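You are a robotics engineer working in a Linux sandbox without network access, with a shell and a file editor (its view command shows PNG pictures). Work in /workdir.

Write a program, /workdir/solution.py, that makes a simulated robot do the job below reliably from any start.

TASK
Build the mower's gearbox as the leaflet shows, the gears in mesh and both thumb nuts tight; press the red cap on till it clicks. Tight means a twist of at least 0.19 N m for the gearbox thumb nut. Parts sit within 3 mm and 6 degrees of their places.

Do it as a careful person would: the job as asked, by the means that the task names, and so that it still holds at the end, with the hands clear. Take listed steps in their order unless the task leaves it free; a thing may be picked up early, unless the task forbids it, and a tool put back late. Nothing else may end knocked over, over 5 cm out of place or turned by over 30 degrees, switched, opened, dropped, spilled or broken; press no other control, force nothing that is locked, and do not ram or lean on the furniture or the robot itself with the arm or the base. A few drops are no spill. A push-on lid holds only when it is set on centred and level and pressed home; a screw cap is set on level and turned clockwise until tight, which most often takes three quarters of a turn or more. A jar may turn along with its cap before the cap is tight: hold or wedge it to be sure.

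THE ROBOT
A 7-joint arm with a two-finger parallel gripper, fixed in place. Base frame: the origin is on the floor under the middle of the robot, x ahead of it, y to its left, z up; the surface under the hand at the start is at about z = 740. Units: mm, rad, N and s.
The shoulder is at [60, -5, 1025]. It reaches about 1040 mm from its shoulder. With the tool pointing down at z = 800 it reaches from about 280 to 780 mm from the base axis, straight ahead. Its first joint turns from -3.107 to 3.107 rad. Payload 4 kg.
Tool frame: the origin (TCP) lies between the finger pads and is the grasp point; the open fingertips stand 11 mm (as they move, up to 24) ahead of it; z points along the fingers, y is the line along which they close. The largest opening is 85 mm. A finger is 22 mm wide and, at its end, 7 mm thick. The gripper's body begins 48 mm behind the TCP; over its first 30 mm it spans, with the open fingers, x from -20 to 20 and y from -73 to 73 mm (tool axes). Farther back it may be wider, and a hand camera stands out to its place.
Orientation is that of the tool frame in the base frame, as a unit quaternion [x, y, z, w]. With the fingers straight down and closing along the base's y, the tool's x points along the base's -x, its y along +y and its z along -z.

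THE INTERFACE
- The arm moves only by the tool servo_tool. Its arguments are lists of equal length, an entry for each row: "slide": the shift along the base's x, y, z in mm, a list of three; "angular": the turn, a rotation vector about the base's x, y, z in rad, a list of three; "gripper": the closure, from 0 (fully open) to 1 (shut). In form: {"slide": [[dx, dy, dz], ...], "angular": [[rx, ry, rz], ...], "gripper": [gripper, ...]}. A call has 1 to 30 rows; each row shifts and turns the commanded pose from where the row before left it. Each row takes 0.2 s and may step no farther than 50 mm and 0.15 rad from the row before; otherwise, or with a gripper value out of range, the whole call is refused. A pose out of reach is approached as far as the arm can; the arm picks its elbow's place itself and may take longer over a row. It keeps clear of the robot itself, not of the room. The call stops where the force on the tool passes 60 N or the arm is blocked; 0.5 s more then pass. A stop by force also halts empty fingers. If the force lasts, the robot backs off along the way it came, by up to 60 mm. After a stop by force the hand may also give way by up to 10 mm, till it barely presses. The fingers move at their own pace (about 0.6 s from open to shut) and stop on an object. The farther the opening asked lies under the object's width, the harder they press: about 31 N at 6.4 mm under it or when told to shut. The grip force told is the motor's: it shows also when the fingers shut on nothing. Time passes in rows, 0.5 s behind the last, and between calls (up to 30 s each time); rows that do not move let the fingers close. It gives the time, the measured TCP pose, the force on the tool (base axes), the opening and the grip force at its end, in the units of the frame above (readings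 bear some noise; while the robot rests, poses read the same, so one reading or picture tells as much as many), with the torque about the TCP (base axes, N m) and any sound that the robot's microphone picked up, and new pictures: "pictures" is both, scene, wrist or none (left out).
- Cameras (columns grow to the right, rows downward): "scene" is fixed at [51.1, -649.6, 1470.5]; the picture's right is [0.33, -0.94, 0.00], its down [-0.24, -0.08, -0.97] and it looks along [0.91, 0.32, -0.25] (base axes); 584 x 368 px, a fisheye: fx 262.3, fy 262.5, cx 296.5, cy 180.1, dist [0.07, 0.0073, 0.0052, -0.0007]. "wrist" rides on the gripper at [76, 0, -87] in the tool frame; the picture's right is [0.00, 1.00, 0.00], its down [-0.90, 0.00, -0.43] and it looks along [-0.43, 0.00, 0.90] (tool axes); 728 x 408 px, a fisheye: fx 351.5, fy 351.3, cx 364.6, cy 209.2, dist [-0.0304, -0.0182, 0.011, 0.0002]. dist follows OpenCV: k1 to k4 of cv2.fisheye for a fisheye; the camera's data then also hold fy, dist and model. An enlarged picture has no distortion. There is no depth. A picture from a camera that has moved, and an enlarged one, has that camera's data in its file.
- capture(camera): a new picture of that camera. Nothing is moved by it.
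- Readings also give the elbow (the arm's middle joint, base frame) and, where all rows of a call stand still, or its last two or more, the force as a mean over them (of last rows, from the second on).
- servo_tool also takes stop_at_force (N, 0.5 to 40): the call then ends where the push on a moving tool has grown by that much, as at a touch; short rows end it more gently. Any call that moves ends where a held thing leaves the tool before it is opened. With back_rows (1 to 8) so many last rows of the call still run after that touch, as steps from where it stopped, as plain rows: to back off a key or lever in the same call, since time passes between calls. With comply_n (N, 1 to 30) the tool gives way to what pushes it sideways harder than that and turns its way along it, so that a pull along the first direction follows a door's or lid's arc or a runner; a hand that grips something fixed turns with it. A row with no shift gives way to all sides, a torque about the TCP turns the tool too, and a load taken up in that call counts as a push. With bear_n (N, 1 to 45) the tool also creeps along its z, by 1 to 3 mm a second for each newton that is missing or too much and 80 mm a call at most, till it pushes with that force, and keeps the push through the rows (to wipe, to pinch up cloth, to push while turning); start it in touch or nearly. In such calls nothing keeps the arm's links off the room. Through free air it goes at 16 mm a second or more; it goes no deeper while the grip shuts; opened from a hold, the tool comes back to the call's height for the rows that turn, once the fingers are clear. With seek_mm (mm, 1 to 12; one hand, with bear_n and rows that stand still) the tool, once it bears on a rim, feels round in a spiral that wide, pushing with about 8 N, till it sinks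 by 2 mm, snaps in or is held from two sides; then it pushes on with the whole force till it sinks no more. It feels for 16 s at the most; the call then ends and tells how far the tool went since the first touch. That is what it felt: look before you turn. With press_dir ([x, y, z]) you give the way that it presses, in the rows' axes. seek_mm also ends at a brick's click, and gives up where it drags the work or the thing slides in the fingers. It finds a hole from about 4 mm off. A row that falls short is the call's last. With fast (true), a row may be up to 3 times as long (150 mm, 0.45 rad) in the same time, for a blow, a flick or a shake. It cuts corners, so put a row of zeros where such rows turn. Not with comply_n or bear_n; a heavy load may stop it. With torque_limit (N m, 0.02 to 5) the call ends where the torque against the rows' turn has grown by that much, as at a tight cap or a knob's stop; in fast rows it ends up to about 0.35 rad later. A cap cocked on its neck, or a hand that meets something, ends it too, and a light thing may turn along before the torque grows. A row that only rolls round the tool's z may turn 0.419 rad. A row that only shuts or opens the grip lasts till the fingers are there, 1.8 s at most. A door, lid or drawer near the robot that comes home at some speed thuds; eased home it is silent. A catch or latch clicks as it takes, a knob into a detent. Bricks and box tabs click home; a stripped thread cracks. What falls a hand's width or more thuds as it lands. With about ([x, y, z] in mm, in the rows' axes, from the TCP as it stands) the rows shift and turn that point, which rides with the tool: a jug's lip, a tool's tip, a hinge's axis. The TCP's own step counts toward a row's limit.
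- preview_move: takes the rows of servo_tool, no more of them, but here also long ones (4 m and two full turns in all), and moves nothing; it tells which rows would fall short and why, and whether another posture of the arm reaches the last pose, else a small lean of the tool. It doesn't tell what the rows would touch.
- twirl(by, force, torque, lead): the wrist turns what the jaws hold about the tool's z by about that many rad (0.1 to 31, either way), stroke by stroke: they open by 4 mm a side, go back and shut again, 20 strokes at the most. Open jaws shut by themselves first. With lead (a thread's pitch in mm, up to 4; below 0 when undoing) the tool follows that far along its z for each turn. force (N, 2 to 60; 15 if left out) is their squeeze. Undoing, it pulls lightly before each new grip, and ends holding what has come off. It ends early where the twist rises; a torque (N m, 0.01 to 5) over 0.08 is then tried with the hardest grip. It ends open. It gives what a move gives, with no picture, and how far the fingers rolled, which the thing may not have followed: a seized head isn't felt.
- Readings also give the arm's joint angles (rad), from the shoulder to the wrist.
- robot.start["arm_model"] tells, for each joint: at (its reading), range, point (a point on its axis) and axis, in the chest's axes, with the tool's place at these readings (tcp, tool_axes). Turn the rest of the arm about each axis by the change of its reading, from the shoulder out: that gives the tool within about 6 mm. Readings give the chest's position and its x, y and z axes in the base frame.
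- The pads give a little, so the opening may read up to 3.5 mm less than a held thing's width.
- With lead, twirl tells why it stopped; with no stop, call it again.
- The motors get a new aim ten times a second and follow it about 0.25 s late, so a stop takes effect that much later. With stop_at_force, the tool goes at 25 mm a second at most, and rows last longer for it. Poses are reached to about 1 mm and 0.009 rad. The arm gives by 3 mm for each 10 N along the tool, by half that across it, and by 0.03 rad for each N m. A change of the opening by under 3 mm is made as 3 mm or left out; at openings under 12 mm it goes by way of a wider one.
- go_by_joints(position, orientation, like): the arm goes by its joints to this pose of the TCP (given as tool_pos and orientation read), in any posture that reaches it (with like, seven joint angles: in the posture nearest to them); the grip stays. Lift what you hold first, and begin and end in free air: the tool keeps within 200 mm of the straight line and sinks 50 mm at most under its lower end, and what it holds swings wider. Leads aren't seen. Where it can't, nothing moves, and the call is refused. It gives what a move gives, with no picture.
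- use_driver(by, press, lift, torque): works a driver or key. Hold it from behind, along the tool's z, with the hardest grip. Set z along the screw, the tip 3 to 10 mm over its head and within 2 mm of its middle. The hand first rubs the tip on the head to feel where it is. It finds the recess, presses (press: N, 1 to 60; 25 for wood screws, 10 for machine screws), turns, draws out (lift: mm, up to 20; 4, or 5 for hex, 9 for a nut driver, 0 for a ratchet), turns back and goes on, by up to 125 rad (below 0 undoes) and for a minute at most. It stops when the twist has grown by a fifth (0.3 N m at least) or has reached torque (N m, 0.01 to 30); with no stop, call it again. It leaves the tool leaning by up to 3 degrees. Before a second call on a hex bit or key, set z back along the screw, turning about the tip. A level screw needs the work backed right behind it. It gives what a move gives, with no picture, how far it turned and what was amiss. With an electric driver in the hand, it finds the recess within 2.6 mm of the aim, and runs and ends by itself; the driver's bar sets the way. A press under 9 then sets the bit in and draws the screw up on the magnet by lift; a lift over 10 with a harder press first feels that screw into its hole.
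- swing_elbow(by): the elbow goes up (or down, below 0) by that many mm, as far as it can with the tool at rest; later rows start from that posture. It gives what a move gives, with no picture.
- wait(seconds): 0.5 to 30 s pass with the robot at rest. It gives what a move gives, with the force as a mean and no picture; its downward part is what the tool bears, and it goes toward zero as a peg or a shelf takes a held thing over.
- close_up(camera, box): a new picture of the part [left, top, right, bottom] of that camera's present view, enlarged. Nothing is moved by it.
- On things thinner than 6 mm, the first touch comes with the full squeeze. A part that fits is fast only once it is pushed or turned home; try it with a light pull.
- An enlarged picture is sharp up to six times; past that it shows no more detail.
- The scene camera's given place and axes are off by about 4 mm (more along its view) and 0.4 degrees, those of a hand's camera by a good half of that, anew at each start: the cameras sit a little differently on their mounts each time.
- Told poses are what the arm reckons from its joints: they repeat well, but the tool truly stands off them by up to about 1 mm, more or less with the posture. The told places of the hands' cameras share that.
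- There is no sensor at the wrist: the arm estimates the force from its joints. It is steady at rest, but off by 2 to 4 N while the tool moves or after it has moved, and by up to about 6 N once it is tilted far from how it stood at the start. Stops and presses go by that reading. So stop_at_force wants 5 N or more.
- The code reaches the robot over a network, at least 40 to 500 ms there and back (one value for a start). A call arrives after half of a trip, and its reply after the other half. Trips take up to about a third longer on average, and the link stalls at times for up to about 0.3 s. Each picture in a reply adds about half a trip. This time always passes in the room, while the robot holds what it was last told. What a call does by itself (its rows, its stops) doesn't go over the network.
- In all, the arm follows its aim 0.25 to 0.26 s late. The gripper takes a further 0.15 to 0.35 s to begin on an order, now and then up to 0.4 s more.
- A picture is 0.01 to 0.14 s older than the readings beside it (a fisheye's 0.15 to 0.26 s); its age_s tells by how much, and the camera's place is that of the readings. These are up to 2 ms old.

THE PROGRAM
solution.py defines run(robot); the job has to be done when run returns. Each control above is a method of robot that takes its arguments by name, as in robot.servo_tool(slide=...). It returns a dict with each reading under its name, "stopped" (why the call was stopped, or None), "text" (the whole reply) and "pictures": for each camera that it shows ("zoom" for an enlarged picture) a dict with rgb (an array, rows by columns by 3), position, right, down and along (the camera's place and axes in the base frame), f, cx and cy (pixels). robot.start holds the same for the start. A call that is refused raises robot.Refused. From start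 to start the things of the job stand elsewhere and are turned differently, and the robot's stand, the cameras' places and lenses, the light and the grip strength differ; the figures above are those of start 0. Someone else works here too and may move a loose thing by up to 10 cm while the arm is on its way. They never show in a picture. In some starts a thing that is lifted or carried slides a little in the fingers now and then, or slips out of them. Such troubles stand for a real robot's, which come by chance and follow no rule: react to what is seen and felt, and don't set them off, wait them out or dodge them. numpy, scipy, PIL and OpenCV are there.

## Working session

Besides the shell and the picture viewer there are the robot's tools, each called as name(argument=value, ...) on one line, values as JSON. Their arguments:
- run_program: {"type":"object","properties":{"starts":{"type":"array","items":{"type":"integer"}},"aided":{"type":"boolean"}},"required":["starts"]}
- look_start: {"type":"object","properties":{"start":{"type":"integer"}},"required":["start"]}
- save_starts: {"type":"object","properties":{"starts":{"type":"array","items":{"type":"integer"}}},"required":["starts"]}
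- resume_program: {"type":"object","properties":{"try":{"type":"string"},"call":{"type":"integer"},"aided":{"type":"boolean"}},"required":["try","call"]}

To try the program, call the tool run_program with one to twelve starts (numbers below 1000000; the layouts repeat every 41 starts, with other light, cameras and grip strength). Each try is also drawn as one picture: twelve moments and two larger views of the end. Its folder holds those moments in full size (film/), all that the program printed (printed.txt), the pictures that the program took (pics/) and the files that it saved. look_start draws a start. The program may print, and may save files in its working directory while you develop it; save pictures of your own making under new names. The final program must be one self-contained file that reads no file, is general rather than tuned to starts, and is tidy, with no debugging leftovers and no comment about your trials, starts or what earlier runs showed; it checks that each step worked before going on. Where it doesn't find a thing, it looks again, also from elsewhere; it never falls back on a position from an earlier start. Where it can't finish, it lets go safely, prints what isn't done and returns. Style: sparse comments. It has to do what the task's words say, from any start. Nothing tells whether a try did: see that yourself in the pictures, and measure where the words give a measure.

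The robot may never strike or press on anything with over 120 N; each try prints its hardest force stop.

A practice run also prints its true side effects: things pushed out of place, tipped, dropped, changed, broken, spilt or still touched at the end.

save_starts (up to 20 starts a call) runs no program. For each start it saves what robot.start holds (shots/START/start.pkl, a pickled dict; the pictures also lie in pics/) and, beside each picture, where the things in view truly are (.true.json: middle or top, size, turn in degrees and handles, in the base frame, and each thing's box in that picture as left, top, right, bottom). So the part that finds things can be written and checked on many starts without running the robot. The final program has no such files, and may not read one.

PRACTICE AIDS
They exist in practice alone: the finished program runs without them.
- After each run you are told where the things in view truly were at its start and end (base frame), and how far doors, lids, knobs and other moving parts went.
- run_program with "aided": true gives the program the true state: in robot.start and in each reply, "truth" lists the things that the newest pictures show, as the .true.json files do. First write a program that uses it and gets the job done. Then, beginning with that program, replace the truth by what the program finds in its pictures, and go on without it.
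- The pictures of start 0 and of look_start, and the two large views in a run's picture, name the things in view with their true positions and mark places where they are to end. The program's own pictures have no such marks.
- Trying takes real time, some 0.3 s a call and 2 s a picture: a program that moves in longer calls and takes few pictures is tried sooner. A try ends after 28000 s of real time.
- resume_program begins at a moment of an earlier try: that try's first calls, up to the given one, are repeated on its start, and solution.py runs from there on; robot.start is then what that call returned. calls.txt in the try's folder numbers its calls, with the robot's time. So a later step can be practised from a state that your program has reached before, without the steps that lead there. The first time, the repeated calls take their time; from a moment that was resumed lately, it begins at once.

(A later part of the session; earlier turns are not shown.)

```bash
cd /workdir; cat dev/src/60_world.py
```

```text
# ---------------------------------------------------------------- what is on the bench

BENCH = (-550, 750, -274, 420)
STOCK = {"bushing": 2, "dowel pin": 2, "plain shaft": 2, "output shaft": 1, "input shaft": 1, "short spacer": 2,
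         "long spacer": 2, "double gear": 2, "bronze gear": 1, "thumb nut": 2, "pulley": 1, "red cap": 1}
USUAL = {kind: (0,) for kind in STOCK if kind != "plain shaft"} | {"thumb nut": (79,), "input shaft": (0, 103)}
FALLEN = {"bushing": (73, 180), "dowel pin": (90,), "plain shaft": (0, 90), "output shaft": (90,), "input shaft": (60,),
          "short spacer": (90,), "long spacer": (90,), "double gear": (180,), "bronze gear": (180,),
          "thumb nut": (0, 180), "pulley": (90, 180), "red cap": (90, 180)}
SURE, LIKELY, POSSIBLE, FAINT = 0.42, 0.3, 0.21, 0.16


class World:
    def __init__(self, arm):
        self.arm = arm
        self.pilot = Pilot(arm, self.obstacles)
        self.housing = None
        self.fixed, self.loose = [], []
        self.views, self.lost_at = [], []

    @property
    def things(self):
        return self.fixed + self.loose

    def others(self, thing):
        return [other for other in self.things if other is not thing]

    def obstacles(self, without=None):
        blocks = [block for thing in self.others(without) for block in thing.blocks]
        if self.housing:
            left, right, front, back = BENCH
            blocks += [self.housing.pose(prism(rectangle(right + 5, right + 900, front - 600, back), BENCH_Z, 1800)),
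                       self.housing.pose(prism(rectangle(left, right, back, back + 100), BENCH_Z, 1000))]
        return blocks

    def find_housing(self):
        arm, model = self.arm, MODELS["housing"]
        for azimuth, radius in [(a, r) for r in (560, 400, 720) for a in (0, 0.75, -0.75, 0.37, -0.37, 1.3, -1.3)]:
            target = arm.shoulder * (1, 1, 0) + polar(radius, azimuth, RIM_Z)
            view = self.pilot.view_from(target, 430, 260, lowest=SAFE_Z)
            poses = [pose for d in patch(140, 140) for pose in spun(model, *(target + d)[:2], 0, np.arange(24) * PI / 24)]
            value, pose = search([view], model, poses, patch(70, 10), 10)
            for _ in range(2 if value > 0.15 else 0):
                centre = pose(model.centre)
                view = self.pilot.view_from(vec(*centre[:2], RIM_Z), 430, 190, lowest=SAFE_Z)
                poses = spun(model, *centre[:2], 0, pose.yaw + grid((0, PI), (-0.05, 0, 0.05)).sum(1))
                value, pose = search([view], model, poses, grid(span(130, 4), span(16, 4), (0,)) @ pose.R.T, 4, tries=6)
                if value > 0.45:
                    self.housing = Thing("housing", pose)
                    self.fixed.append(self.housing)
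                    return
        raise Failed("the housing was not found")

    def survey(self, requests):
        """The views that the arm can take, out of those asked for."""
        views = []
        for request in requests:
            with suppress(Failed):
                views.append(self.pilot.view_from(*request))
        return views

    def overview(self):
        places = grid((-410, -155, 100, 355, 610), (-140, 150), (BENCH_Z,))
        places = np.vstack([places[::2], places[::-2]])
        return self.survey((self.housing.pose(place), 500, 215, None, 0.0, SAFE_Z) for place in places)

    def calibrate(self, views):
        """Learns how the camera sits on its mount, from views of the housing from all sides."""
        housing, camera = self.housing, self.arm.camera
        views = list(views)
        for u, distance, yaw, slant in ((20, 200, PI, 0.2), (100, 330, 0.7 * PI, 0.25), (100, 240, PI / 2, 0.3),
                                        (100, 330, 0.3 * PI, -0.2), (180, 200, 0, 0.2)):
            yaws = housing.pose.yaw + yaw + vec(0, 0.3, -0.3, 0.7, -0.7)
            views += self.survey([(housing.pose((u, 0, 800)), distance, 0.5 * distance, yaws, slant, 880)])

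        def place(x):
            camera.mount(x[3:])
            return Pose.flat(x[0], x[1], 0, x[2])

        start = np.r_[housing.pose.p[:2], housing.pose.yaw, camera.error]
        x, support = fit(views, visible_edges(housing.model), place, start, [10, 10, 0.05, 3, 3, 3, 0.01, 0.01, 0.01],
                         (30, 20, 12, 8, 5, 3, 2, 2))
        housing.pose = place(x)
        if support < 0.4:
            raise Failed("the camera could not be calibrated")
        return views

    def of_kind(self, *kinds):
        return [thing for thing in self.things if thing.kind in kinds]

    @property
    def furniture(self):
        return self.of_kind("housing", "cover", "rack", "leaflet")

    def on_bench(self, points, margin=0):
        u, v, _ = self.housing.pose.inv(points).T
        return np.minimum.reduce([u - BENCH[0], BENCH[1] - u, v - BENCH[2], BENCH[3] - v]) > margin

    def balance(self, views):
        """Learns the colours of the grey housing and the blue bench."""
        def hue(points):
            seen = [view.pixels(view.project(points[view.shows(points, [self.housing])]), 2) for view in views]
            return np.median(np.hstack([np.array(view.hues())[:2, pixels] for view, pixels in zip(views, seen)]), 1)

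        self.arm.camera.cast += hue(self.housing.pose(grid(np.arange(-10, 210, 5), span(35, 5), (FLOOR_Z,))))
        self.arm.camera.bench = hue(self.housing.pose(grid(np.arange(*BENCH[:2], 20), np.arange(*BENCH[2:], 20), (BENCH_Z,))))[0]

    def find_leaflet(self, views):
        model = MODELS["leaflet"]
        poses = [self.housing.pose @ Pose.flat(u, 200, BENCH_Z, yaw) for u in (-60, 90, 240) for yaw in span(0.45, 0.05)]
        shifts = grid(span(80, 8), span(110, 8), (0,)) @ self.housing.pose.R.T
        value, pose = search(views, model, poses, shifts, 8, [self.housing], tries=5)
        if value < LIKELY / 2:
            raise Failed("the leaflet was not found")
        self.fixed = [self.housing, Thing("leaflet", pose)]

    def find_board(self, kind, views):
        """Looks for the cover or the rack where its colour is densest."""
        model = MODELS[kind]
        colour = COLOURS.index(model.stripes[0][0])
        shape = [len(np.arange(*limits, 10)) for limits in (BENCH[:2], BENCH[2:])]
        points = self.housing.pose(grid(np.arange(*BENCH[:2], 10), np.arange(*BENCH[2:], 10), (BENCH_Z + 12,)))
        coloured = np.zeros(len(points), np.float32)
        for view in views:
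            coloured = np.maximum(coloured, view.likeness[view.pixels(view.project(points), 2), colour] * view.shows(points))
        density = cv2.GaussianBlur(coloured.reshape(shape), (0, 0), 4.5).ravel()
        for _ in range(3):
            place = points[density.argmax()]
            density[np.linalg.norm(points - place, axis=1) < 110] = 0
            poses = spun(model, *place[:2], BENCH_Z, np.arange(72) * PI / 36)
            near = sorted(views, key=lambda view: np.linalg.norm(view.project(place) - view.rows / 2))[:2]
            value, pose = search(near, model, poses, patch(60, 6), 6, self.of_kind("housing", "leaflet"), tries=6)
            if value > LIKELY:
                self.loose.append(Thing(kind, pose, value))
                return

    def find_racked_shafts(self, views):
        model = MODELS["plain shaft"]
        for rack in self.of_kind("rack"):
            for at in RACK:
                pose = refine(views, model, Pose(rack.pose((*at, RACK_TOP - RACK_DEPTH))), FLAT / 5, 2, self.furniture)
                shaft = Thing("plain shaft", pose, score(views, model, pose, self.furniture)[0])
                if shaft.trust > FAINT and not self.collides(shaft):
                    self.loose.append(shaft)

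    def ground(self, centre, half):
        """The heights of what a part may rest on."""
        blocks = [block for thing in self.fixed + self.of_kind("cover", "rack") if thing.kind != "leaflet" for block in thing.blocks]
        return HeightMap(blocks, centre - half, centre + half, 1.0, BENCH_Z)

    def footing(self, ground, centre, half, step):
        """Places round the centre, grouped by the height of what a part would stand on there."""
        points = patch(half, step) + centre * (1, 1, 0)
        heights, beside = np.round(ground.at(points)), np.round(ground.at(points, ground.grown(2)))
        around = np.round(ground.at(points, cv2.erode(ground.z, disc(3))))
        allowed = (beside == heights) & ((around == heights) | (heights < FLOOR_Z)) & (heights < RIM_Z + 6)
        for leaflet in self.of_kind("leaflet"):
            allowed &= leaflet.model.relief.at(leaflet.pose.inv(points)) < 40
        allowed &= self.on_bench(points, -6)
        return [(z, points[allowed & (heights == z)]) for z in np.unique(heights[allowed])]

    def rough_guesses(self, views, rests, place):
        """Likely poses for each kind and tilt; place(model, lift) gives where to search, how widely, and a weight."""
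        rough = []
        for kind, tilts in rests.items():
            model = MODELS[kind]
            step = 2.0 if model.radius < 8 else 3.0
            for tilt in np.radians(tilts):
                centre, half, weight = place(model, model.resting(0, 0, 0, tilt)(model.centre)[2])
                probes = patch(half + model.radius, (half + model.radius) / 2) + vec(*centre[:2], BENCH_Z + 1)
                others = [t for t in self.furniture if any(t.hides(probes, view.eye).any() for view in views)]
                turns = 1 if tilt % PI == 0 else int(np.clip(model.size / 2, 16, 40))
                ground = self.ground(centre, half + model.size / 2 + 4)
                for z, points in self.footing(ground, centre, half, step):
                    for yaw in np.arange(turns) * 2 * PI / turns:
                        pose = model.resting(0, 0, z, tilt, yaw)
                        free = points[ground.clears(pose(model.kernel), points)] if ground.z.max() > z else points
                        if len(free):
                            values, _ = match(views, model, pose, free, step, others)
                            rough.append(Thing(kind, pose.moved(free[values.argmax()]), values.max() * weight))
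        return rough

    def polish(self, views, rough, most=3):
        """The best of the rough guesses, fitted to the views."""
        rough = sorted(rough, key=lambda thing: -thing.trust)
        found = []
        for guess in rough:
            if guess.trust < 0.6 * rough[0].trust or len(found) >= 8:
                break
            if sum(thing.kind == guess.kind for thing in found) < most and not self.collides(guess):
                yaws = span(0.09, 0.03) if guess.freedom is LYING else [0]
                poses = [guess.pose.turned(UP * yaw, guess.centre) for yaw in yaws]
                trust, pose = search(views, guess.model, poses, patch(5, 1), 1.6, self.furniture, FLAT, 1)
                found.append(Thing(guess.kind, pose, trust))
        return sorted(found, key=lambda thing: -thing.trust)

    def strays(self, view, without=None):
        """Masks of the spots in a picture that no known thing accounts for."""
        scale = view.f / (view.eye[2] - BENCH_Z)
        uv = grid(np.arange(0, view.cols, 8), np.arange(0, view.rows, 8))
        over = self.on_bench(view.on_plane(uv, BENCH_Z)).reshape(view.cols // 8, -1).T.astype(np.uint8)
        over = cv2.erode(cv2.resize(over, (view.cols, view.rows)), disc(4 * scale)) > 0
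        known = view.silhouette([block for thing in self.others(without) for block in thing.blocks], 4 * scale)
        mask = cv2.morphologyEx((view.foreground & over).astype(np.uint8), cv2.MORPH_CLOSE, disc(2 * scale))
        mask = cv2.morphologyEx(mask * ~known, cv2.MORPH_OPEN, disc(2.2 * scale))
        count, labels = cv2.connectedComponents(mask)
        return [labels == k for k in range(1, count)]

    def identify(self, spot, view, views):
        """The part that a spot in the view most likely shows."""
        middle, radius = cv2.minEnclosingCircle(np.argwhere(spot)[:, ::-1].astype(np.float32))
        ground = view.on_plane(middle, BENCH_Z + 10)
        radius /= view.scale(ground)
        others = [v for v in views if v is not view and v.shows(ground[None], self.furniture)[0]]
        views = [view] + sorted(others, key=lambda v: -v.scale(ground))[:2]

        def place(model, lift):
            return view.on_plane(middle, BENCH_Z + lift), min(abs(radius - model.size / 2) + 8, 50), min(model.size / radius / 2, 1) ** 0.6

        found = []
        for rests, weight in ((USUAL, 1.0), (FALLEN, 0.9)):
            rests = {kind: tilts for kind, tilts in rests.items() if sum(t.kind == kind for t in self.fixed) < STOCK[kind]}
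            for thing in self.polish(views, self.rough_guesses(views, rests, place)):
                share = view.silhouette(thing.blocks, 3 * view.scale(ground))[spot].mean()
                thing.trust *= weight * (0.25 + 0.75 * share) * (share > 0.15)
                found.append(thing)
            if any(thing.trust > SURE for thing in found):
                break
        return max(found, key=lambda thing: thing.trust, default=None)

    def collides(self, thing):
        """The known parts that the thing would overlap."""
        core = thing.pose(UP * np.linspace(0.1, 0.9, 7)[:, None] * thing.model.height)

        def holds(other):
            x, y, z = other.pose.inv(core).T
            return any(0 < h < other.model.height and r < other.model.width_at(h, h) / 2 + 2 for r, h in zip(np.hypot(x, y), z))

        return [other for other in self.of_kind(*STOCK) if other is not thing and holds(other)]

    def forget(self, thing):
        self.loose.remove(thing)
        self.lost_at.append(thing.centre)

    def recheck(self, thing, views):
        """Fits a loose thing anew where the views show it well, and forgets it if it is not there."""
        others = self.others(thing)
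        views = [view for view in views if view.inside(view.project(thing.centre), 0.05 * view.rows)
                 and score([view], thing.model, thing.pose, others)[1] > 0.5]
        if views:
            views = sorted(views, key=lambda view: -view.scale(thing.centre))[:3]
            least = np.clip(0.7 * thing.trust, POSSIBLE, LIKELY) if thing.examined_as else LIKELY
            thing.trust, thing.pose = search(views, thing.model, [thing.pose], patch(6, 2), 2, others, thing.freedom)
            if thing.trust < least:
                self.forget(thing)

    def review(self, views):
        """Brings what is known of the loose things up to date with the views."""
        for thing in list(self.loose):
            self.recheck(thing, views)
        for kind in ("cover", "rack"):
            if not self.of_kind(kind):
                self.find_board(kind, views)
                if kind == "rack":
                    self.find_racked_shafts(views)
        spots = [(view, spot) for view in views for spot in self.strays(view)]
        for view, spot in sorted(spots, key=lambda s: -s[1].sum() / s[0].f ** 2 * (s[0].eye[2] - BENCH_Z) ** 2):
            if view.silhouette([block for thing in self.things for block in thing.blocks], 4)[spot].mean() < 0.7:
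                thing = self.identify(spot, view, views)
                if thing and thing.trust > FAINT:
                    self.loose.append(thing)

    def take_stock(self):
        self.find_housing()
        self.views = self.overview()
        self.balance(self.views)
        self.find_leaflet(self.views)
        self.views = self.calibrate(self.views)
        self.find_leaflet(self.views)
        self.review(self.views[:10])
        for kind, count in STOCK.items():
            self.gather(kind, count)
        self.views, self.lost_at = [], []

    def close_views(self, thing, *sides):
        radius = max(0.6 * thing.model.size, 45) + 25
        yaws = self.arm.azimuth(thing.centre) + SIDES
        views = self.survey((thing.centre, 2.5 * radius, radius, yaws + side, 0.4, 0.0, thing) for side in sides)
        if not views:
            self.loose.remove(thing)
        return views

    def inspect(self, thing):
        """Looks closely at where a thing is thought to be."""
        views = self.close_views(thing, 0.0)
        self.review(views)
        for other in self.loose:
            other.inspected |= np.linalg.norm(other.centre - thing.centre) < 40
        return views

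    def examine(self, thing, kind):
        """Looks at a thing from two sides and tries a kind of part on it in every attitude, as it may lean on something."""
        views = self.close_views(thing, 1.1, -1.1)
        if not views:
            return
        model, centre = MODELS[kind], thing.centre
        others = [other for other in self.others(thing) if other in self.fixed or other.tilt < 0.1 or other.examined_as]
        ground, coarse = self.ground(centre, 100), max(2.0, model.size / 14)
        levels = np.unique(np.round(ground.at(patch(model.size / 2, 3) + centre)))
        levels = sorted(levels, key=lambda z: abs(centre[2] - model.size / 4 - z))[:3]
        poses = [model.resting(*centre[:2], z, tilt, yaw) for z in levels for tilt in np.linspace(0, PI, 17)
                 for yaw in np.linspace(0, 2 * PI, 1 + int(30 * np.sin(tilt)), endpoint=False)]
        shifts = patch(16 + abs(model.size - thing.model.size) / 2, coarse)
        rival = Thing(kind, None)
        rival.trust, rival.pose = search(views, model, poses, shifts, coarse, others, FREE, 10, ground)
        if rival.tilt < 0.14:
            standing = Pose(vec(*rival.centre[:2], min(levels, key=lambda z: abs(z - rival.pose.p[2]))))
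            rival.trust, rival.pose = search(views, model, [standing], patch(2, 1), 1.5, others)
        thing.trust, thing.pose = search(views, thing.model, [thing.pose], patch(4, 1), 1.5, others, thing.freedom)
        covered = np.zeros(2)
        for view in views:
            masks = [view.silhouette(guess.blocks, 3 * view.scale(centre)) for guess in (thing, rival)]
            spots = np.any([np.zeros_like(masks[0])] + self.strays(view, thing), 0)
            covered += [(mask & spots).sum() + 200 * view.scale(centre) ** 2 for mask in masks]
        if (rival.trust - 0.06) * covered[1] ** 0.7 > thing.trust * covered[0] ** 0.7 and rival.trust > 0.7 * thing.trust:
            thing.kind, thing.model, thing.pose, thing.trust = kind, model, rival.pose, rival.trust
        thing.inspected = True
        thing.examined_as.add(kind)
        if thing.trust < POSSIBLE:
            self.forget(thing)
        elif thing.trust > SURE:
            self.loose = [other for other in self.loose if other.kind not in STOCK or other.trust > thing.trust
                          or thing not in self.collides(other)]

    def circuit(self):
        """Closer views into the housing and of its ledge from all round."""
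        housing = self.housing.pose
        places = [(u, v, PI / 2 if v >= 0 else -PI / 2, 0.5 * (v != 0)) for v in (-65, 0, 65) for u in (-30, 100, 230)]
        return self.survey((housing((u, v, 765)), 280, 110, housing.yaw + yaw + vec(0, 0.5, -0.5, 1, -1, PI), slant)
                           for u, v, yaw, slant in places)

    def hunt(self, kind, views, tilts):
        """The likeliest places of a part on or beside other things and along the bench's edge, where no spot shows."""
        tiles = patch(1100, 36) + vec(*self.housing.centre[:2], BENCH_Z)
        tiles = tiles[self.on_bench(tiles, -25)]
        clutter = HeightMap([block for thing in self.things if thing.kind != "leaflet" for block in thing.blocks],
                            tiles.min(0), tiles.max(0), 4.0, BENCH_Z)
        edge = self.housing.pose.inv(tiles)[:, 1] < BENCH[2] + 35
        rough = []
        for tile in tiles[edge | (clutter.at(tiles, clutter.grown(22)) > BENCH_Z)]:
            for view in views:
                if view.inside(view.project(tile)):
                    rough += self.rough_guesses([view], {kind: tilts}, lambda model, lift: (tile, 18, 1))
        found = []
        for guess in sorted(rough, key=lambda thing: -thing.trust)[:60]:
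            if not self.collides(guess) and all(np.linalg.norm(guess.centre - other.centre) > 10 for other in found):
                near = [view for view in views if score([view], guess.model, guess.pose, self.things)[1] > 0.5]
                values = [search([view], guess.model, [guess.pose], patch(3, 1), 1.5, self.things)[0] for view in near]
                guess.trust = np.mean(sorted(values + [0, FAINT])[-2:])
                found.append(guess)
        return [thing for thing in sorted(found, key=lambda thing: -thing.trust)[:3] if thing.trust > POSSIBLE]

    def doubtful(self):
        """The parts that are faint or do not stand, for as long as they are known."""
        for thing in sorted(self.loose, key=lambda thing: -thing.model.size):
            if thing in self.loose and thing.kind in STOCK and (thing.trust < SURE or thing.tilt > 0.1):
                yield thing

    def searches(self, kind):
        """Searches ever more widely, pausing after each attempt."""
        yield
        nearby = []
        while self.lost_at:
            views = self.survey([(vec(*self.lost_at.pop()[:2], BENCH_Z), 400, 170)])
            self.review(views)
            nearby += views
            yield
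        for take_views in (None, self.overview, self.circuit, self.overview):
            views = take_views() if take_views else self.views + nearby
            if take_views:
                self.review(views)
                yield
            if kind not in STOCK:
                continue
            for thing in self.doubtful():
                if not thing.inspected:
                    self.inspect(thing)
                    yield
            for thing in self.doubtful():
                if kind not in thing.examined_as:
                    self.examine(thing, kind)
                    yield
            for tilts in (USUAL.get(kind, ()), FALLEN[kind]):
                for thing in self.hunt(kind, views, tilts):
                    self.loose.append(thing)
                    self.examine(thing, kind)
                    if thing in self.loose and thing.trust < SURE:
                        self.loose.remove(thing)
                    yield

    def gather(self, kind, count):
        """The loose parts of a kind, once so many are known or the search is exhausted."""
        for _ in self.searches(kind):
            for thing in self.doubtful():
                if thing.kind == kind and not thing.inspected:
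                    self.inspect(thing)
            for thing in self.doubtful():
                if thing.kind == kind and kind not in thing.examined_as:
                    self.examine(thing, kind)
            if sum(thing.kind == kind and thing.trust > LIKELY for thing in self.loose) >= count:
                break
        return [thing for thing in self.loose if thing.kind == kind]

    def free_places(self, radius, near):
        """A few bare places on the bench within easy reach, the nearest first."""
        low = self.arm.shoulder - 900
        room = HeightMap(self.obstacles(), low, low + 1800, 4.0, BENCH_Z)
        space = 4 * cv2.distanceTransform((room.z <= BENCH_Z).astype(np.uint8), cv2.DIST_L2, 5)
        places = self.housing.pose(grid(np.arange(-400, 600, 20), np.arange(-240, 120, 20), (BENCH_Z,)))
        reach = np.linalg.norm((places - self.arm.shoulder)[:, :2], axis=1)
        cost = (np.linalg.norm(places - near, axis=1) + 3 * np.maximum(abs(reach - 520) - 70, 0)
                + 12 * np.maximum(radius + 70 - room.at(places, space), 0))
        usable = self.on_bench(places, radius + 30) & (room.at(places, space) > radius + 15)
        chosen = []
        for place in places[usable][np.argsort(cost[usable])]:
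            if len(chosen) < 4 and all(np.linalg.norm(place - other) > 70 for other in chosen):
                chosen.append(place)
        return chosen
```

```bash
cd /workdir; cat dev/src/10_geom.py dev/src/20_shape.py dev/src/22_fixtures.py
```

```text
"""Builds the mower gearbox as its leaflet shows, guided by the hand camera."""
import re
from contextlib import suppress
from functools import cached_property, lru_cache

import cv2
import numpy as np
from scipy.spatial.transform import Rotation

PI = np.pi
EX, EY, UP = np.eye(3)
BENCH_Z, PLATE_Z, FLOOR_Z, RIM_Z = 740.0, 748.0, 770.0, 826.0


class Failed(Exception):
    """A step did not work."""


# ---------------------------------------------------------------- geometry

def vec(*values):
    return np.array(values, float)


def unit(v):
    return v / (np.linalg.norm(v, axis=-1, keepdims=True) + 1e-12)


def wrap(angle, period=2 * PI):
    return (angle + period / 2) % period - period / 2


def turn(rotvec):
    return cv2.Rodrigues(np.asarray(rotvec, float))[0]


def rotvec_of(R):
    return Rotation.from_matrix(R).as_rotvec()


def heading(v):
    return np.arctan2(v[1], v[0])


def polar(radius, angle, z=0.0):
    return np.stack(np.broadcast_arrays(radius * np.cos(angle), radius * np.sin(angle), z), -1)


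def grid(*axes):
    return np.stack(np.meshgrid(*axes, indexing="ij"), -1).reshape(-1, len(axes)).astype(float)


def span(half, step):
    n = int(round(half / step))
    return np.arange(-n, n + 1) * step


class Pose:
    def __init__(self, p=(0, 0, 0), R=None):
        self.p = np.array(p, float)
        self.R = np.eye(3) if R is None else R

    @staticmethod
    def flat(x, y, z, yaw=0.0):
        return Pose((x, y, z), turn(UP * yaw))

    def __call__(self, points):
        return np.asarray(points, float) @ self.R.T + self.p

    def __matmul__(self, other):
        return Pose(self(other.p), self.R @ other.R)

    @property
    def inv(self):
        return Pose(-self.R.T @ self.p, self.R.T)

    @property
    def axis(self):
        return self.R[:, 2]

    @property
    def yaw(self):
        return heading(self.R[:, 0])

    def moved(self, shift):
        return Pose(self.p + shift, self.R)

    def turned(self, rotvec, about):
        R = turn(rotvec)
        return Pose(about + R @ (self.p - about), R @ self.R)


def raised(pose, z, spin=0.0):
    """The upright pose brought to a height and turned about its axis."""
    return pose.moved(UP * (z - pose.p[2])) @ Pose.flat(0, 0, 0, spin)


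def ring(centre, radius, step):
    angle = np.linspace(0, 2 * PI, int(np.clip(2 * PI * radius / step, 10, 96)), endpoint=False)
    return polar(radius, angle) + centre, polar(1.0, angle + PI / 2)


def polyline(corners, step):
    points, tangents = [], []
    for a, b in zip(corners[:-1], corners[1:]):
        n = max(1, int(np.linalg.norm(b - a) / step))
        points.append(a + (b - a) * ((np.arange(n) + 0.5) / n)[:, None])
        tangents.append(np.tile(unit(b - a), (n, 1)))
    return np.vstack(points), np.vstack(tangents)


def join(pieces):
    return tuple(np.concatenate(column) for column in zip(*pieces))


def rounded_box(x0, x1, y0, y1, radius, facets=6):
    middles = [(x1 - radius, y1 - radius), (x0 + radius, y1 - radius), (x0 + radius, y0 + radius), (x1 - radius, y0 + radius)]
    return np.vstack([polar(radius, (k + np.linspace(0, 1, facets + 1)) * PI / 2)[:, :2] + middle
                      for k, middle in enumerate(middles)])


def rectangle(x0, x1, y0, y1):
    return np.array([(x0, y0), (x1, y0), (x1, y1), (x0, y1)], float)


def circle(x, y, radius):
    return polar(radius, np.arange(24) * PI / 12)[:, :2] + (x, y)


def level(outline, z):
    return np.c_[outline, np.full(len(outline), z)]


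def loop(outline, z):
    return level(np.vstack([outline, outline[:1]]), z)


def prism(outline, z0, z1):
    return np.vstack([level(outline, z0), level(outline, z1)])


def fill(image, points, value):
    hull = cv2.convexHull(np.round(np.clip(points, -2e4, 2e4) * 8).astype(np.int32))
    cv2.fillConvexPoly(image, hull, value, shift=3)


def disc(radius):
    return cv2.getStructuringElement(cv2.MORPH_ELLIPSE, (2 * int(round(radius)) + 1,) * 2)


class HeightMap:
    def __init__(self, blocks, low, high, cell, ground):
        self.low, self.cell = np.array(low[:2], float), cell
        self.z = np.full(((np.array(high[:2]) - self.low) / cell + 1).astype(int)[::-1], ground, np.float32)
        for block in sorted(blocks, key=lambda b: b[:, 2].max()):
            fill(self.z, (block[:, :2] - self.low) / cell, float(block[:, 2].max()))

    def at(self, points, z=None):
        cells = np.round((points[..., :2] - self.low) / self.cell).astype(int)
        cells = np.clip(cells, 0, np.array(self.z.shape[::-1]) - 1)
        return (self.z if z is None else z)[cells[..., 1], cells[..., 0]]

    def clears(self, points, shifts):
        """Which shifts leave all the points above the heights."""
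        moved = points + shifts[:, None]
        return (moved[..., 2] > self.at(moved)).all(1)

    def grown(self, margin):
        return cv2.dilate(self.z, disc(margin / self.cell))

# ---------------------------------------------------------------- part models

COLOURS = ("brass", "orange", "red", "cream", "black", "steel", "green", "wood", "bench")


class Solid:
    clarity = 1.0  # how much of its outline shows in a good picture; polish and teeth lower it

    def marks(self, eye):
        return *self.edges(eye, self.size / 24), *self.skin(eye, self.size / 18)

    def hides(self, points, eye):
        """Which points the solid hides from the eye, all in its own axes."""
        way = unit(eye - points)
        middle = np.sum((self.centre - points) * way, 1)
        near = np.maximum(middle - self.size / 2, self.slack)
        far = np.minimum(middle + self.size / 2, np.linalg.norm(eye - points, axis=1))
        steps = near[:, None] + np.maximum(far - near, 0)[:, None] * np.linspace(0, 1, 48) ** 2
        return self.holds(points[:, None] + way[:, None] * steps[..., None]).any(1)


class Shape(Solid):
    """A turned part. The outline runs out along the bottom, up and back in along the top;
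    each corner is (radius, height, colour of the next face[, "hex"])."""
    slack = 0.25

    def __init__(self, outline, teeth=(), clarity=1.0):
        self.clarity = clarity
        self.rz = np.array([c[:2] for c in outline], float)
        self.colours = [c[2] for c in outline]
        self.hexagonal = [len(c) > 3 for c in outline]
        self.teeth = teeth
        self.height = self.rz[:, 1].max()
        self.radius = max([self.rz[:, 0].max()] + [t[2] for t in teeth])
        self.size = np.hypot(self.height, 2 * self.radius)
        self.centre = vec(0, 0, self.height / 2)
        self.run = np.roll(self.rz, -1, 0) - self.rz
        self.normal = unit(self.run[:, ::-1] * (1, -1))
        section = np.zeros((int(self.height * 10) + 3, int(self.radius * 10) + 3), np.uint8)
        cv2.fillPoly(section, [np.round((self.rz * 10 + (0, 1)) * 8).astype(np.int32)], 1, shift=3)
        for _, root, tip, z0, z1 in teeth:
            section[int(z0 * 10) + 5:int(z1 * 10) - 20, int(root * 10) - 3:int(tip * 10) - 20] = 1
        self.section = section.astype(bool)

    def holds(self, q):
        rows = np.clip(np.round(q[..., 2] * 10 + 1).astype(int), 0, self.section.shape[0] - 1)
        cols = np.minimum(np.round(np.hypot(q[..., 0], q[..., 1]) * 10).astype(int), self.section.shape[1] - 1)
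        return self.section[rows, cols]

    @cached_property
    def blocks(self):
        """Convex pieces that make up the envelope."""
        levels = np.unique(np.round(np.r_[self.hull[:, 1], np.arange(0, self.height, 14)]))
        pieces = []
        for z0, z1 in zip(levels[:-1], levels[1:]):
            radius = self.width_at(z0 + 0.45, z1 - 0.55) / 2
            if pieces and abs(pieces[-1][0] - radius) < 0.8 and z1 - pieces[-1][1] < 17:
                radius, z0 = max(radius, pieces[-1][0]), pieces.pop()[1]
            pieces.append((radius, z0, z1))
        return [prism(circle(0, 0, radius), z0, z1) for radius, z0, z1 in pieces]

    @cached_property
    def kernel(self):
        """Points a little way inside the envelope."""
        return np.vstack([polar(self.width_at(z, z) / 2 - 2.5, np.arange(6) * PI / 3, z)
                          for z in np.linspace(2.5, self.height - 2.5, int(self.height / 10) + 2)])

    def edges(self, eye, step):
        """Points and tangents of the round edges and silhouettes that show from the eye."""
        pieces = []
        for i, (r, z) in enumerate(self.rz):
            if r == 0:
                continue
            if not self.hexagonal[i]:
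                P, T = ring(UP * z, r, step)
                out = unit(self.normal[i] + self.normal[i - 1])
                pieces.append((P, T, np.cross(T, UP) * out[0] + UP * out[1]))
            (dr, dz), (nr, nz) = self.run[i], self.normal[i]
            if dz > 2 and not (self.hexagonal[i] and self.hexagonal[(i + 1) % len(self.rz)]):
                cosine = (r * nr - nz * (eye[2] - z)) / (nr * np.hypot(*eye[:2]) + 1e-9)
                for side in (-1, 1) if abs(cosine) < 0.95 else ():
                    a = heading(eye) + side * np.arccos(cosine)
                    P, T = polyline(np.array([polar(r, a, z), polar(r + dr, a, z + dz)]), step)
                    pieces.append((P, T, np.tile(polar(nr, a, nz), (len(P), 1))))
        P, T, out = join(pieces)
        show = ~self.hides(P + 0.2 * out, eye)
        return P[show], T[show]

    def skin(self, eye, step):
        """Surface points that show from the eye, with their colours."""
        pieces = []
        for (r, z), (dr, dz), (nr, nz), colour in zip(self.rz, self.run, self.normal, self.colours):
            length = np.hypot(dr, dz)
            if colour is None or length < 2:
                continue
            n = max(1, int(length / step))
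            for t in (np.arange(n) + 0.5) / n:
                P, T = ring(UP * (z + t * dz), r + t * dr, step)
                out = np.cross(T, UP) * nr + UP * nz
                facing = np.sum(out * unit(eye - P), 1) > 0.3
                pieces.append((P[facing] + 0.15 * out[facing], np.full(facing.sum(), COLOURS.index(colour))))
        P, colour = join(pieces)
        show = ~self.hides(P, eye)
        return P[show], colour[show]

    @lru_cache(maxsize=4096)
    def stock_marks(self, slope, nearness):
        eye, step = turn(EY * slope * 0.05)[:, 2] * 1.2 ** nearness + self.centre, max(self.size / 24, 2.0)
        return *self.edges(eye, step), *self.skin(eye, 1.3 * step)

    def marks(self, eye):
        """Sparse edges and skin, for scoring many poses."""
        way = eye - self.centre
        P, T, S, colour = self.stock_marks(round(np.arccos(unit(way)[2]) / 0.05), round(np.log(np.linalg.norm(way)) / np.log(1.2)))
        R = turn(UP * -heading(way))
        return P @ R, T @ R, S @ R, colour

    def tooth_edges(self, which):
        count, root, tip, _, z = self.teeth[which]
        flank = np.array([(root + 0.8, 1.9, z - 2.5), (tip - 3.2, 1.7, z - 2.5), (tip - 0.2, 0.6, z - 2.5)])
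        ridge = np.array([(root + 0.5, 0, z), (tip - 1.2, 0, z)])
        P, T = join([polyline(line, 1.0) for line in (flank, flank * (1, -1, 1), ridge)])
        spins = [turn(UP * 2 * PI * k / count) for k in range(count)]
        return join([(P @ R.T, T @ R.T) for R in spins])

    def hex_edges(self):
        rings = [(r, z) for (r, z), flag in zip(self.rz, self.hexagonal) if flag]
        r, z = max(rings, key=lambda c: (round(c[0], 1), c[1]))
        corners = polar(r / np.cos(PI / 6), np.arange(7) * PI / 3, z)
        return join([polyline(corners, 0.5)] + [polyline(np.array([c, c - 6 * UP]), 1.0) for c in corners[:6]])

    @cached_property
    def hull(self):
        """(radius, height) corners of the envelope, teeth included."""
        return np.vstack([self.rz] + [[(t[2], t[3]), (t[2], t[4])] for t in self.teeth])

    def width_at(self, z0, z1):
        rows = self.section[max(int(z0 * 10) + 1, 1):int(z1 * 10) + 2]
        radius = np.flatnonzero(rows.any(0)).max(initial=0) / 10
        return 2 * max([radius] + [t[2] for t in self.teeth if t[3] < z1 and t[4] > z0])

    def lowest(self, tilt):
        """Height of the lowest point over the origin, with the axis so far from upright."""
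        return np.min(self.hull[:, 1] * np.cos(tilt) - self.hull[:, 0] * np.sin(tilt))

    def resting(self, x, y, z, tilt=0.0, yaw=0.0):
        R = turn(UP * yaw) @ turn(EY * tilt)
        foot = R @ self.centre * (1, 1, 0)
        return Pose(vec(x, y, z - self.lowest(tilt)) - foot, R)


def sleeve(colour, height):
    return Shape([(7.53, 0, colour), (10.47, 0, colour), (10.95, 0.5, colour), (10.95, height - 0.5, colour),
                  (10.47, height, colour), (7.53, height, colour), (6.22, height - 1.3, None), (6.22, 1.3, colour)])


def pin(colour, radius, height, bevel, clarity):
    return Shape([(0, 0, colour), (radius - bevel, 0, colour), (radius, bevel, colour),
                  (radius, height - bevel, colour), (radius - bevel, height, colour), (0, height, None)], (), clarity)


SHAPES = {
    "bushing": Shape([(7.0, 0, "brass"), (9.0, 0, "brass"), (9.92, 1, "brass"), (9.92, 14, "brass"),
                      (13.94, 14, "brass"), (13.94, 21.5, "brass"), (13.5, 22, "brass"), (7.67, 22, "brass"),
                      (6.17, 20.5, None), (6.17, 0.8, "brass")]),
    "dowel pin": pin("black", 4, 28, 1.2, 1.0),
    "plain shaft": pin("steel", 6, 80, 1.8, 0.72),
    "output shaft": Shape([(0, 0, "steel"), (4.5, 0, "steel"), (5.95, 1.5, "steel"), (5.95, 22.3, "black"),
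                           (10.43, 22.3, "black"), (10.43, 48.5, "black"), (7, 48.5, "steel", "hex"),
                           (7, 66, "steel", "hex"), (5.95, 68.5, "steel", "hex"), (5.95, 68.6, "steel"),
                           (6, 78.1, "steel"), (4.24, 80, "steel"), (0, 80, None)]),
    "input shaft": Shape([(0, 0, "steel"), (4.5, 0, "steel"), (5.95, 1.5, "steel"), (5.95, 22, "steel"),
                          (14.05, 22, None), (14.05, 33.8, "steel"), (5.95, 33.8, "steel"), (5.95, 81.5, "steel"),
                          (4.75, 81.5, "steel", "hex"), (4.75, 96.6, "steel", "hex"), (3.53, 99, "steel", "hex"),
                          (3.53, 99.1, "steel"), (3.53, 107, "steel"), (2.5, 108, "steel"), (0, 108, None)],
                         teeth=[(12, 14.25, 20.7, 22, 33.8)], clarity=0.7),
    "short spacer": sleeve("cream", 9),
    "long spacer": sleeve("orange", 22),
    "double gear": Shape([(7.45, 0, "steel"), (38.1, 0, None), (38.1, 10, "steel"), (14.2, 10, None),
                          (14.2, 24, "steel"), (7.45, 24, "steel"), (6.2, 22.7, None), (6.2, 1.3, "steel")],
                         teeth=[(28, 38.25, 44.7, 0, 10), (12, 14.25, 20.7, 10, 24)], clarity=0.78),
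    "bronze gear": Shape([(7.3, 0, "brass", "hex"), (37.9, 0, None), (37.9, 10, "brass"), (14.95, 10, "brass"),
                          (14.95, 18.2, "brass"), (14.2, 19, "brass"), (7.3, 19, None, "hex")],
                         teeth=[(28, 38.25, 44.7, 0, 10)], clarity=0.85),
    "thumb nut": Shape([(5.35, 0, "brass"), (8.47, 0, "brass"), (8.96, 0.5, "brass"), (8.96, 20, "black"),
                        (12.7, 20, "black"), (12.7, 30.9, "black"), (11.65, 32, "black"), (0, 32, None),
                        (0, 18, None), (4.27, 18, None), (4.27, 1.1, "brass")], clarity=0.85),
    "pulley": Shape([(5, 0, "black", "hex"), (28, 0, None), (28, 1.55, "black"), (20, 7, "black"),
                     (28, 12.45, None), (27.95, 14, "black"), (12.2, 14, "steel"), (12.2, 17, "steel"),
                     (11.37, 17.8, "steel"), (5, 17.8, None, "hex")]),
    "red cap": Shape([(3.6, 0, "red"), (9.9, 0, "red"), (9.9, 9, "red"), (9.5, 9, "red"), (9.5, 12.5, "red"),
                      (0, 12.5, None), (0, 9, None), (3.6, 9, None)]),
}


class Fixture(Solid):
    """A larger thing: convex blocks, edge lines, round edges (x, y, z, radius) and coloured lines."""
    slack = 0.0
    teeth = ()

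    def __init__(self, blocks, lines, rounds=(), stripes=()):
        self.blocks, self.lines, self.rounds, self.stripes = blocks, lines, rounds, stripes
        low, high = np.vstack(blocks).min(0), np.vstack(blocks).max(0)
        self.centre, self.size = (low + high) / 2, np.linalg.norm(high - low)
        self.relief = HeightMap(blocks, low - 3, high + 3, 1.0, -1e3)
        self.core = cv2.erode(self.relief.z, np.ones((3, 3), np.uint8))
        self.bottom = low[2]

    def holds(self, q):
        return (q[..., 2] < self.relief.at(q, self.core) - 0.6) & (q[..., 2] > self.bottom)

    @lru_cache(maxsize=None)
    def all_edges(self, step):
        return join([polyline(line, step) for line in self.lines]
                    + [ring(vec(x, y, z), radius, step / 2) for x, y, z, radius in self.rounds])

    def edges(self, eye, step):
        P, T = self.all_edges(max(round(step), 1))
        show = ~self.hides(P, eye)
        return P[show], T[show]

    def skin(self, eye, step):
        pieces = [(polyline(line, step)[0], COLOURS.index(colour)) for colour, line in self.stripes]
        P, colour = join([(P, np.full(len(P), colour)) for P, colour in pieces])
        show = ~self.hides(P, eye)
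        return P[show], colour[show]


AXLES = (0.0, 60.0, 120.0, 180.0)
STUDS = (-47.0, 247.0)
DOWELS = ((40.0, -60.9), (195.0, 60.9))
STUD_Z = 840.0


def housing_model():
    outer, inner = rounded_box(-39, 239, -56.1, 56.1, 32), rounded_box(-33.9, 233.9, -50.95, 50.95, 27)
    plate = rounded_box(-72, 272, -74, 74, 6)
    walls = [prism(np.vstack([outer[[k - 1, k]], inner[[k - 1, k]]]), PLATE_Z, RIM_Z) for k in range(len(outer))]
    blocks = [prism(plate, BENCH_Z, PLATE_Z), prism(outer, PLATE_Z, FLOOR_Z)]
    blocks += [prism(rectangle(u - 1.5, u + 1.5, -59.3, -55), PLATE_Z, 820) for u in (80, 114, 148, 182)]
    blocks += [prism(circle(*at, 9.7), PLATE_Z, RIM_Z) for at in DOWELS]
    blocks += [prism(circle(u, 0, r), PLATE_Z, z) for u in STUDS for r, z in ((12, RIM_Z), (4, STUD_Z))]
    blocks += [prism(circle(u, v, 8), PLATE_Z, PLATE_Z + 7) for u in (-58, 258) for v in (-60, 60)]
    rounds = [(u, 0, FLOOR_Z, r) for u, r in zip(AXLES, (11.45, 7.4, 7.4, 11.45))]
    rounds += [(*at, RIM_Z, r) for at in DOWELS for r in (4.03, 9.7)] + [(u, 0, RIM_Z, 12) for u in STUDS]
    return Fixture(walls + blocks, [loop(outer, RIM_Z), loop(inner, RIM_Z), loop(plate, PLATE_Z - 0.5)], rounds,
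                   [("steel", loop((outer + inner) / 2, RIM_Z)), ("steel", loop(rectangle(-15, 215, -25, 25), FLOOR_Z))])


def cover_model():
    outline = np.array([(-60, 0), (-58.5, 6), (-30, 45.8), (-22.5, 52), (-13, 55.5), (195, 71), (200, 69.5), (230, 46),
                        (258.3, 6.3), (260, 0), (258.3, -6.3), (230, -46), (222.7, -51.7), (213, -55.5), (39.5, -71),
                        (-15, -55), (-22.7, -51.8), (-30, -45.8), (-58.5, -6)])
    handle = rectangle(84, 96, -35, 35)
    rounds = [(u, 0, 5, 6.45) for u in AXLES] + [(u, 0, 5, 4.56) for u in STUDS] + [(*at, 5, 4.2) for at in DOWELS]
    return Fixture([prism(outline, 0, 5), prism(handle, 5, 24)], [loop(outline, 5), loop(rectangle(85, 95, -34, 34), 24)], rounds,
                   [("green", loop((outline - (100, 0)) * (0.86, 0.7) + (100, 0), 5))])


RACK = ((0, 0), (42, 0))
RACK_TOP, RACK_DEPTH = 24.0, 16.0


def rack_model():
    outline = rectangle(-16, 188, -68, 24)
    rounds = [(x, 0, RACK_TOP, 6.3) for x in (0, 42, 98, 158)] + [(x, -48, RACK_TOP, 4.1) for x in (20, 70)]
    return Fixture([prism(outline, 0, RACK_TOP)], [loop(outline, RACK_TOP)], rounds,
                   [("wood", loop(rectangle(-8, 180, -60, 16), RACK_TOP))])


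def leaflet_model():
    width, lean, height = 210.0, 152.0, 262.0

    def frame(margin):
        k = margin / np.hypot(lean, height)
        return np.array([(x * (width - margin), t * lean, t * height) for x, t in ((-1, 1), (-1, k), (1, k), (1, 1))])

    strips = [np.vstack([grid((-width, width), (y,), (0, y / lean * height)) for y in (y0, y0 + lean / 19)])
              for y0 in np.arange(19) * lean / 19]
    stand = prism(rectangle(-width - 10, width + 10, 45, 200), 0, 6)
    model = Fixture(strips + [stand], [frame(0)], (), [("steel", frame(5)), ("bench", frame(0)[1:3] - 6 * EY)])
    model.core = model.core - 25
    return model


MODELS = {**SHAPES, "housing": housing_model(), "cover": cover_model(), "rack": rack_model(), "leaflet": leaflet_model()}


FLAT = vec(8, 8, 0.02, 2e-4, 2e-4, 0.3)
LYING = vec(6, 6, 0.5, 0.03, 0.03, 0.3)
FREE = vec(6, 6, 4, 0.2, 0.2, 0.3)


class Thing:
    def __init__(self, kind, pose, trust=1.0):
        self.kind, self.model, self.pose, self.trust = kind, MODELS[kind], pose, trust
        self.inspected = False
        self.examined_as, self.misses = set(), []

    @property
    def centre(self):
        return self.pose(self.model.centre)

    @property
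    def tilt(self):
        return np.arccos(np.clip(self.pose.axis[2], -1, 1))

    @property
    def freedom(self):
        """How freely its pose may be fitted: a part that lies may rest on something."""
        return FLAT if abs(self.pose.axis[2]) > 0.99 else LYING

    @property
    def blocks(self):
        return [self.pose(block) for block in self.model.blocks]

    def hides(self, points, eye):
        way, gap = unit(eye - points), self.centre - points
        near = np.linalg.norm(np.cross(gap, way), axis=1) < self.model.size / 2
        if near.any():
            near[near] = self.model.hides(self.pose.inv(points[near]), self.pose.inv(eye))
        return near
```

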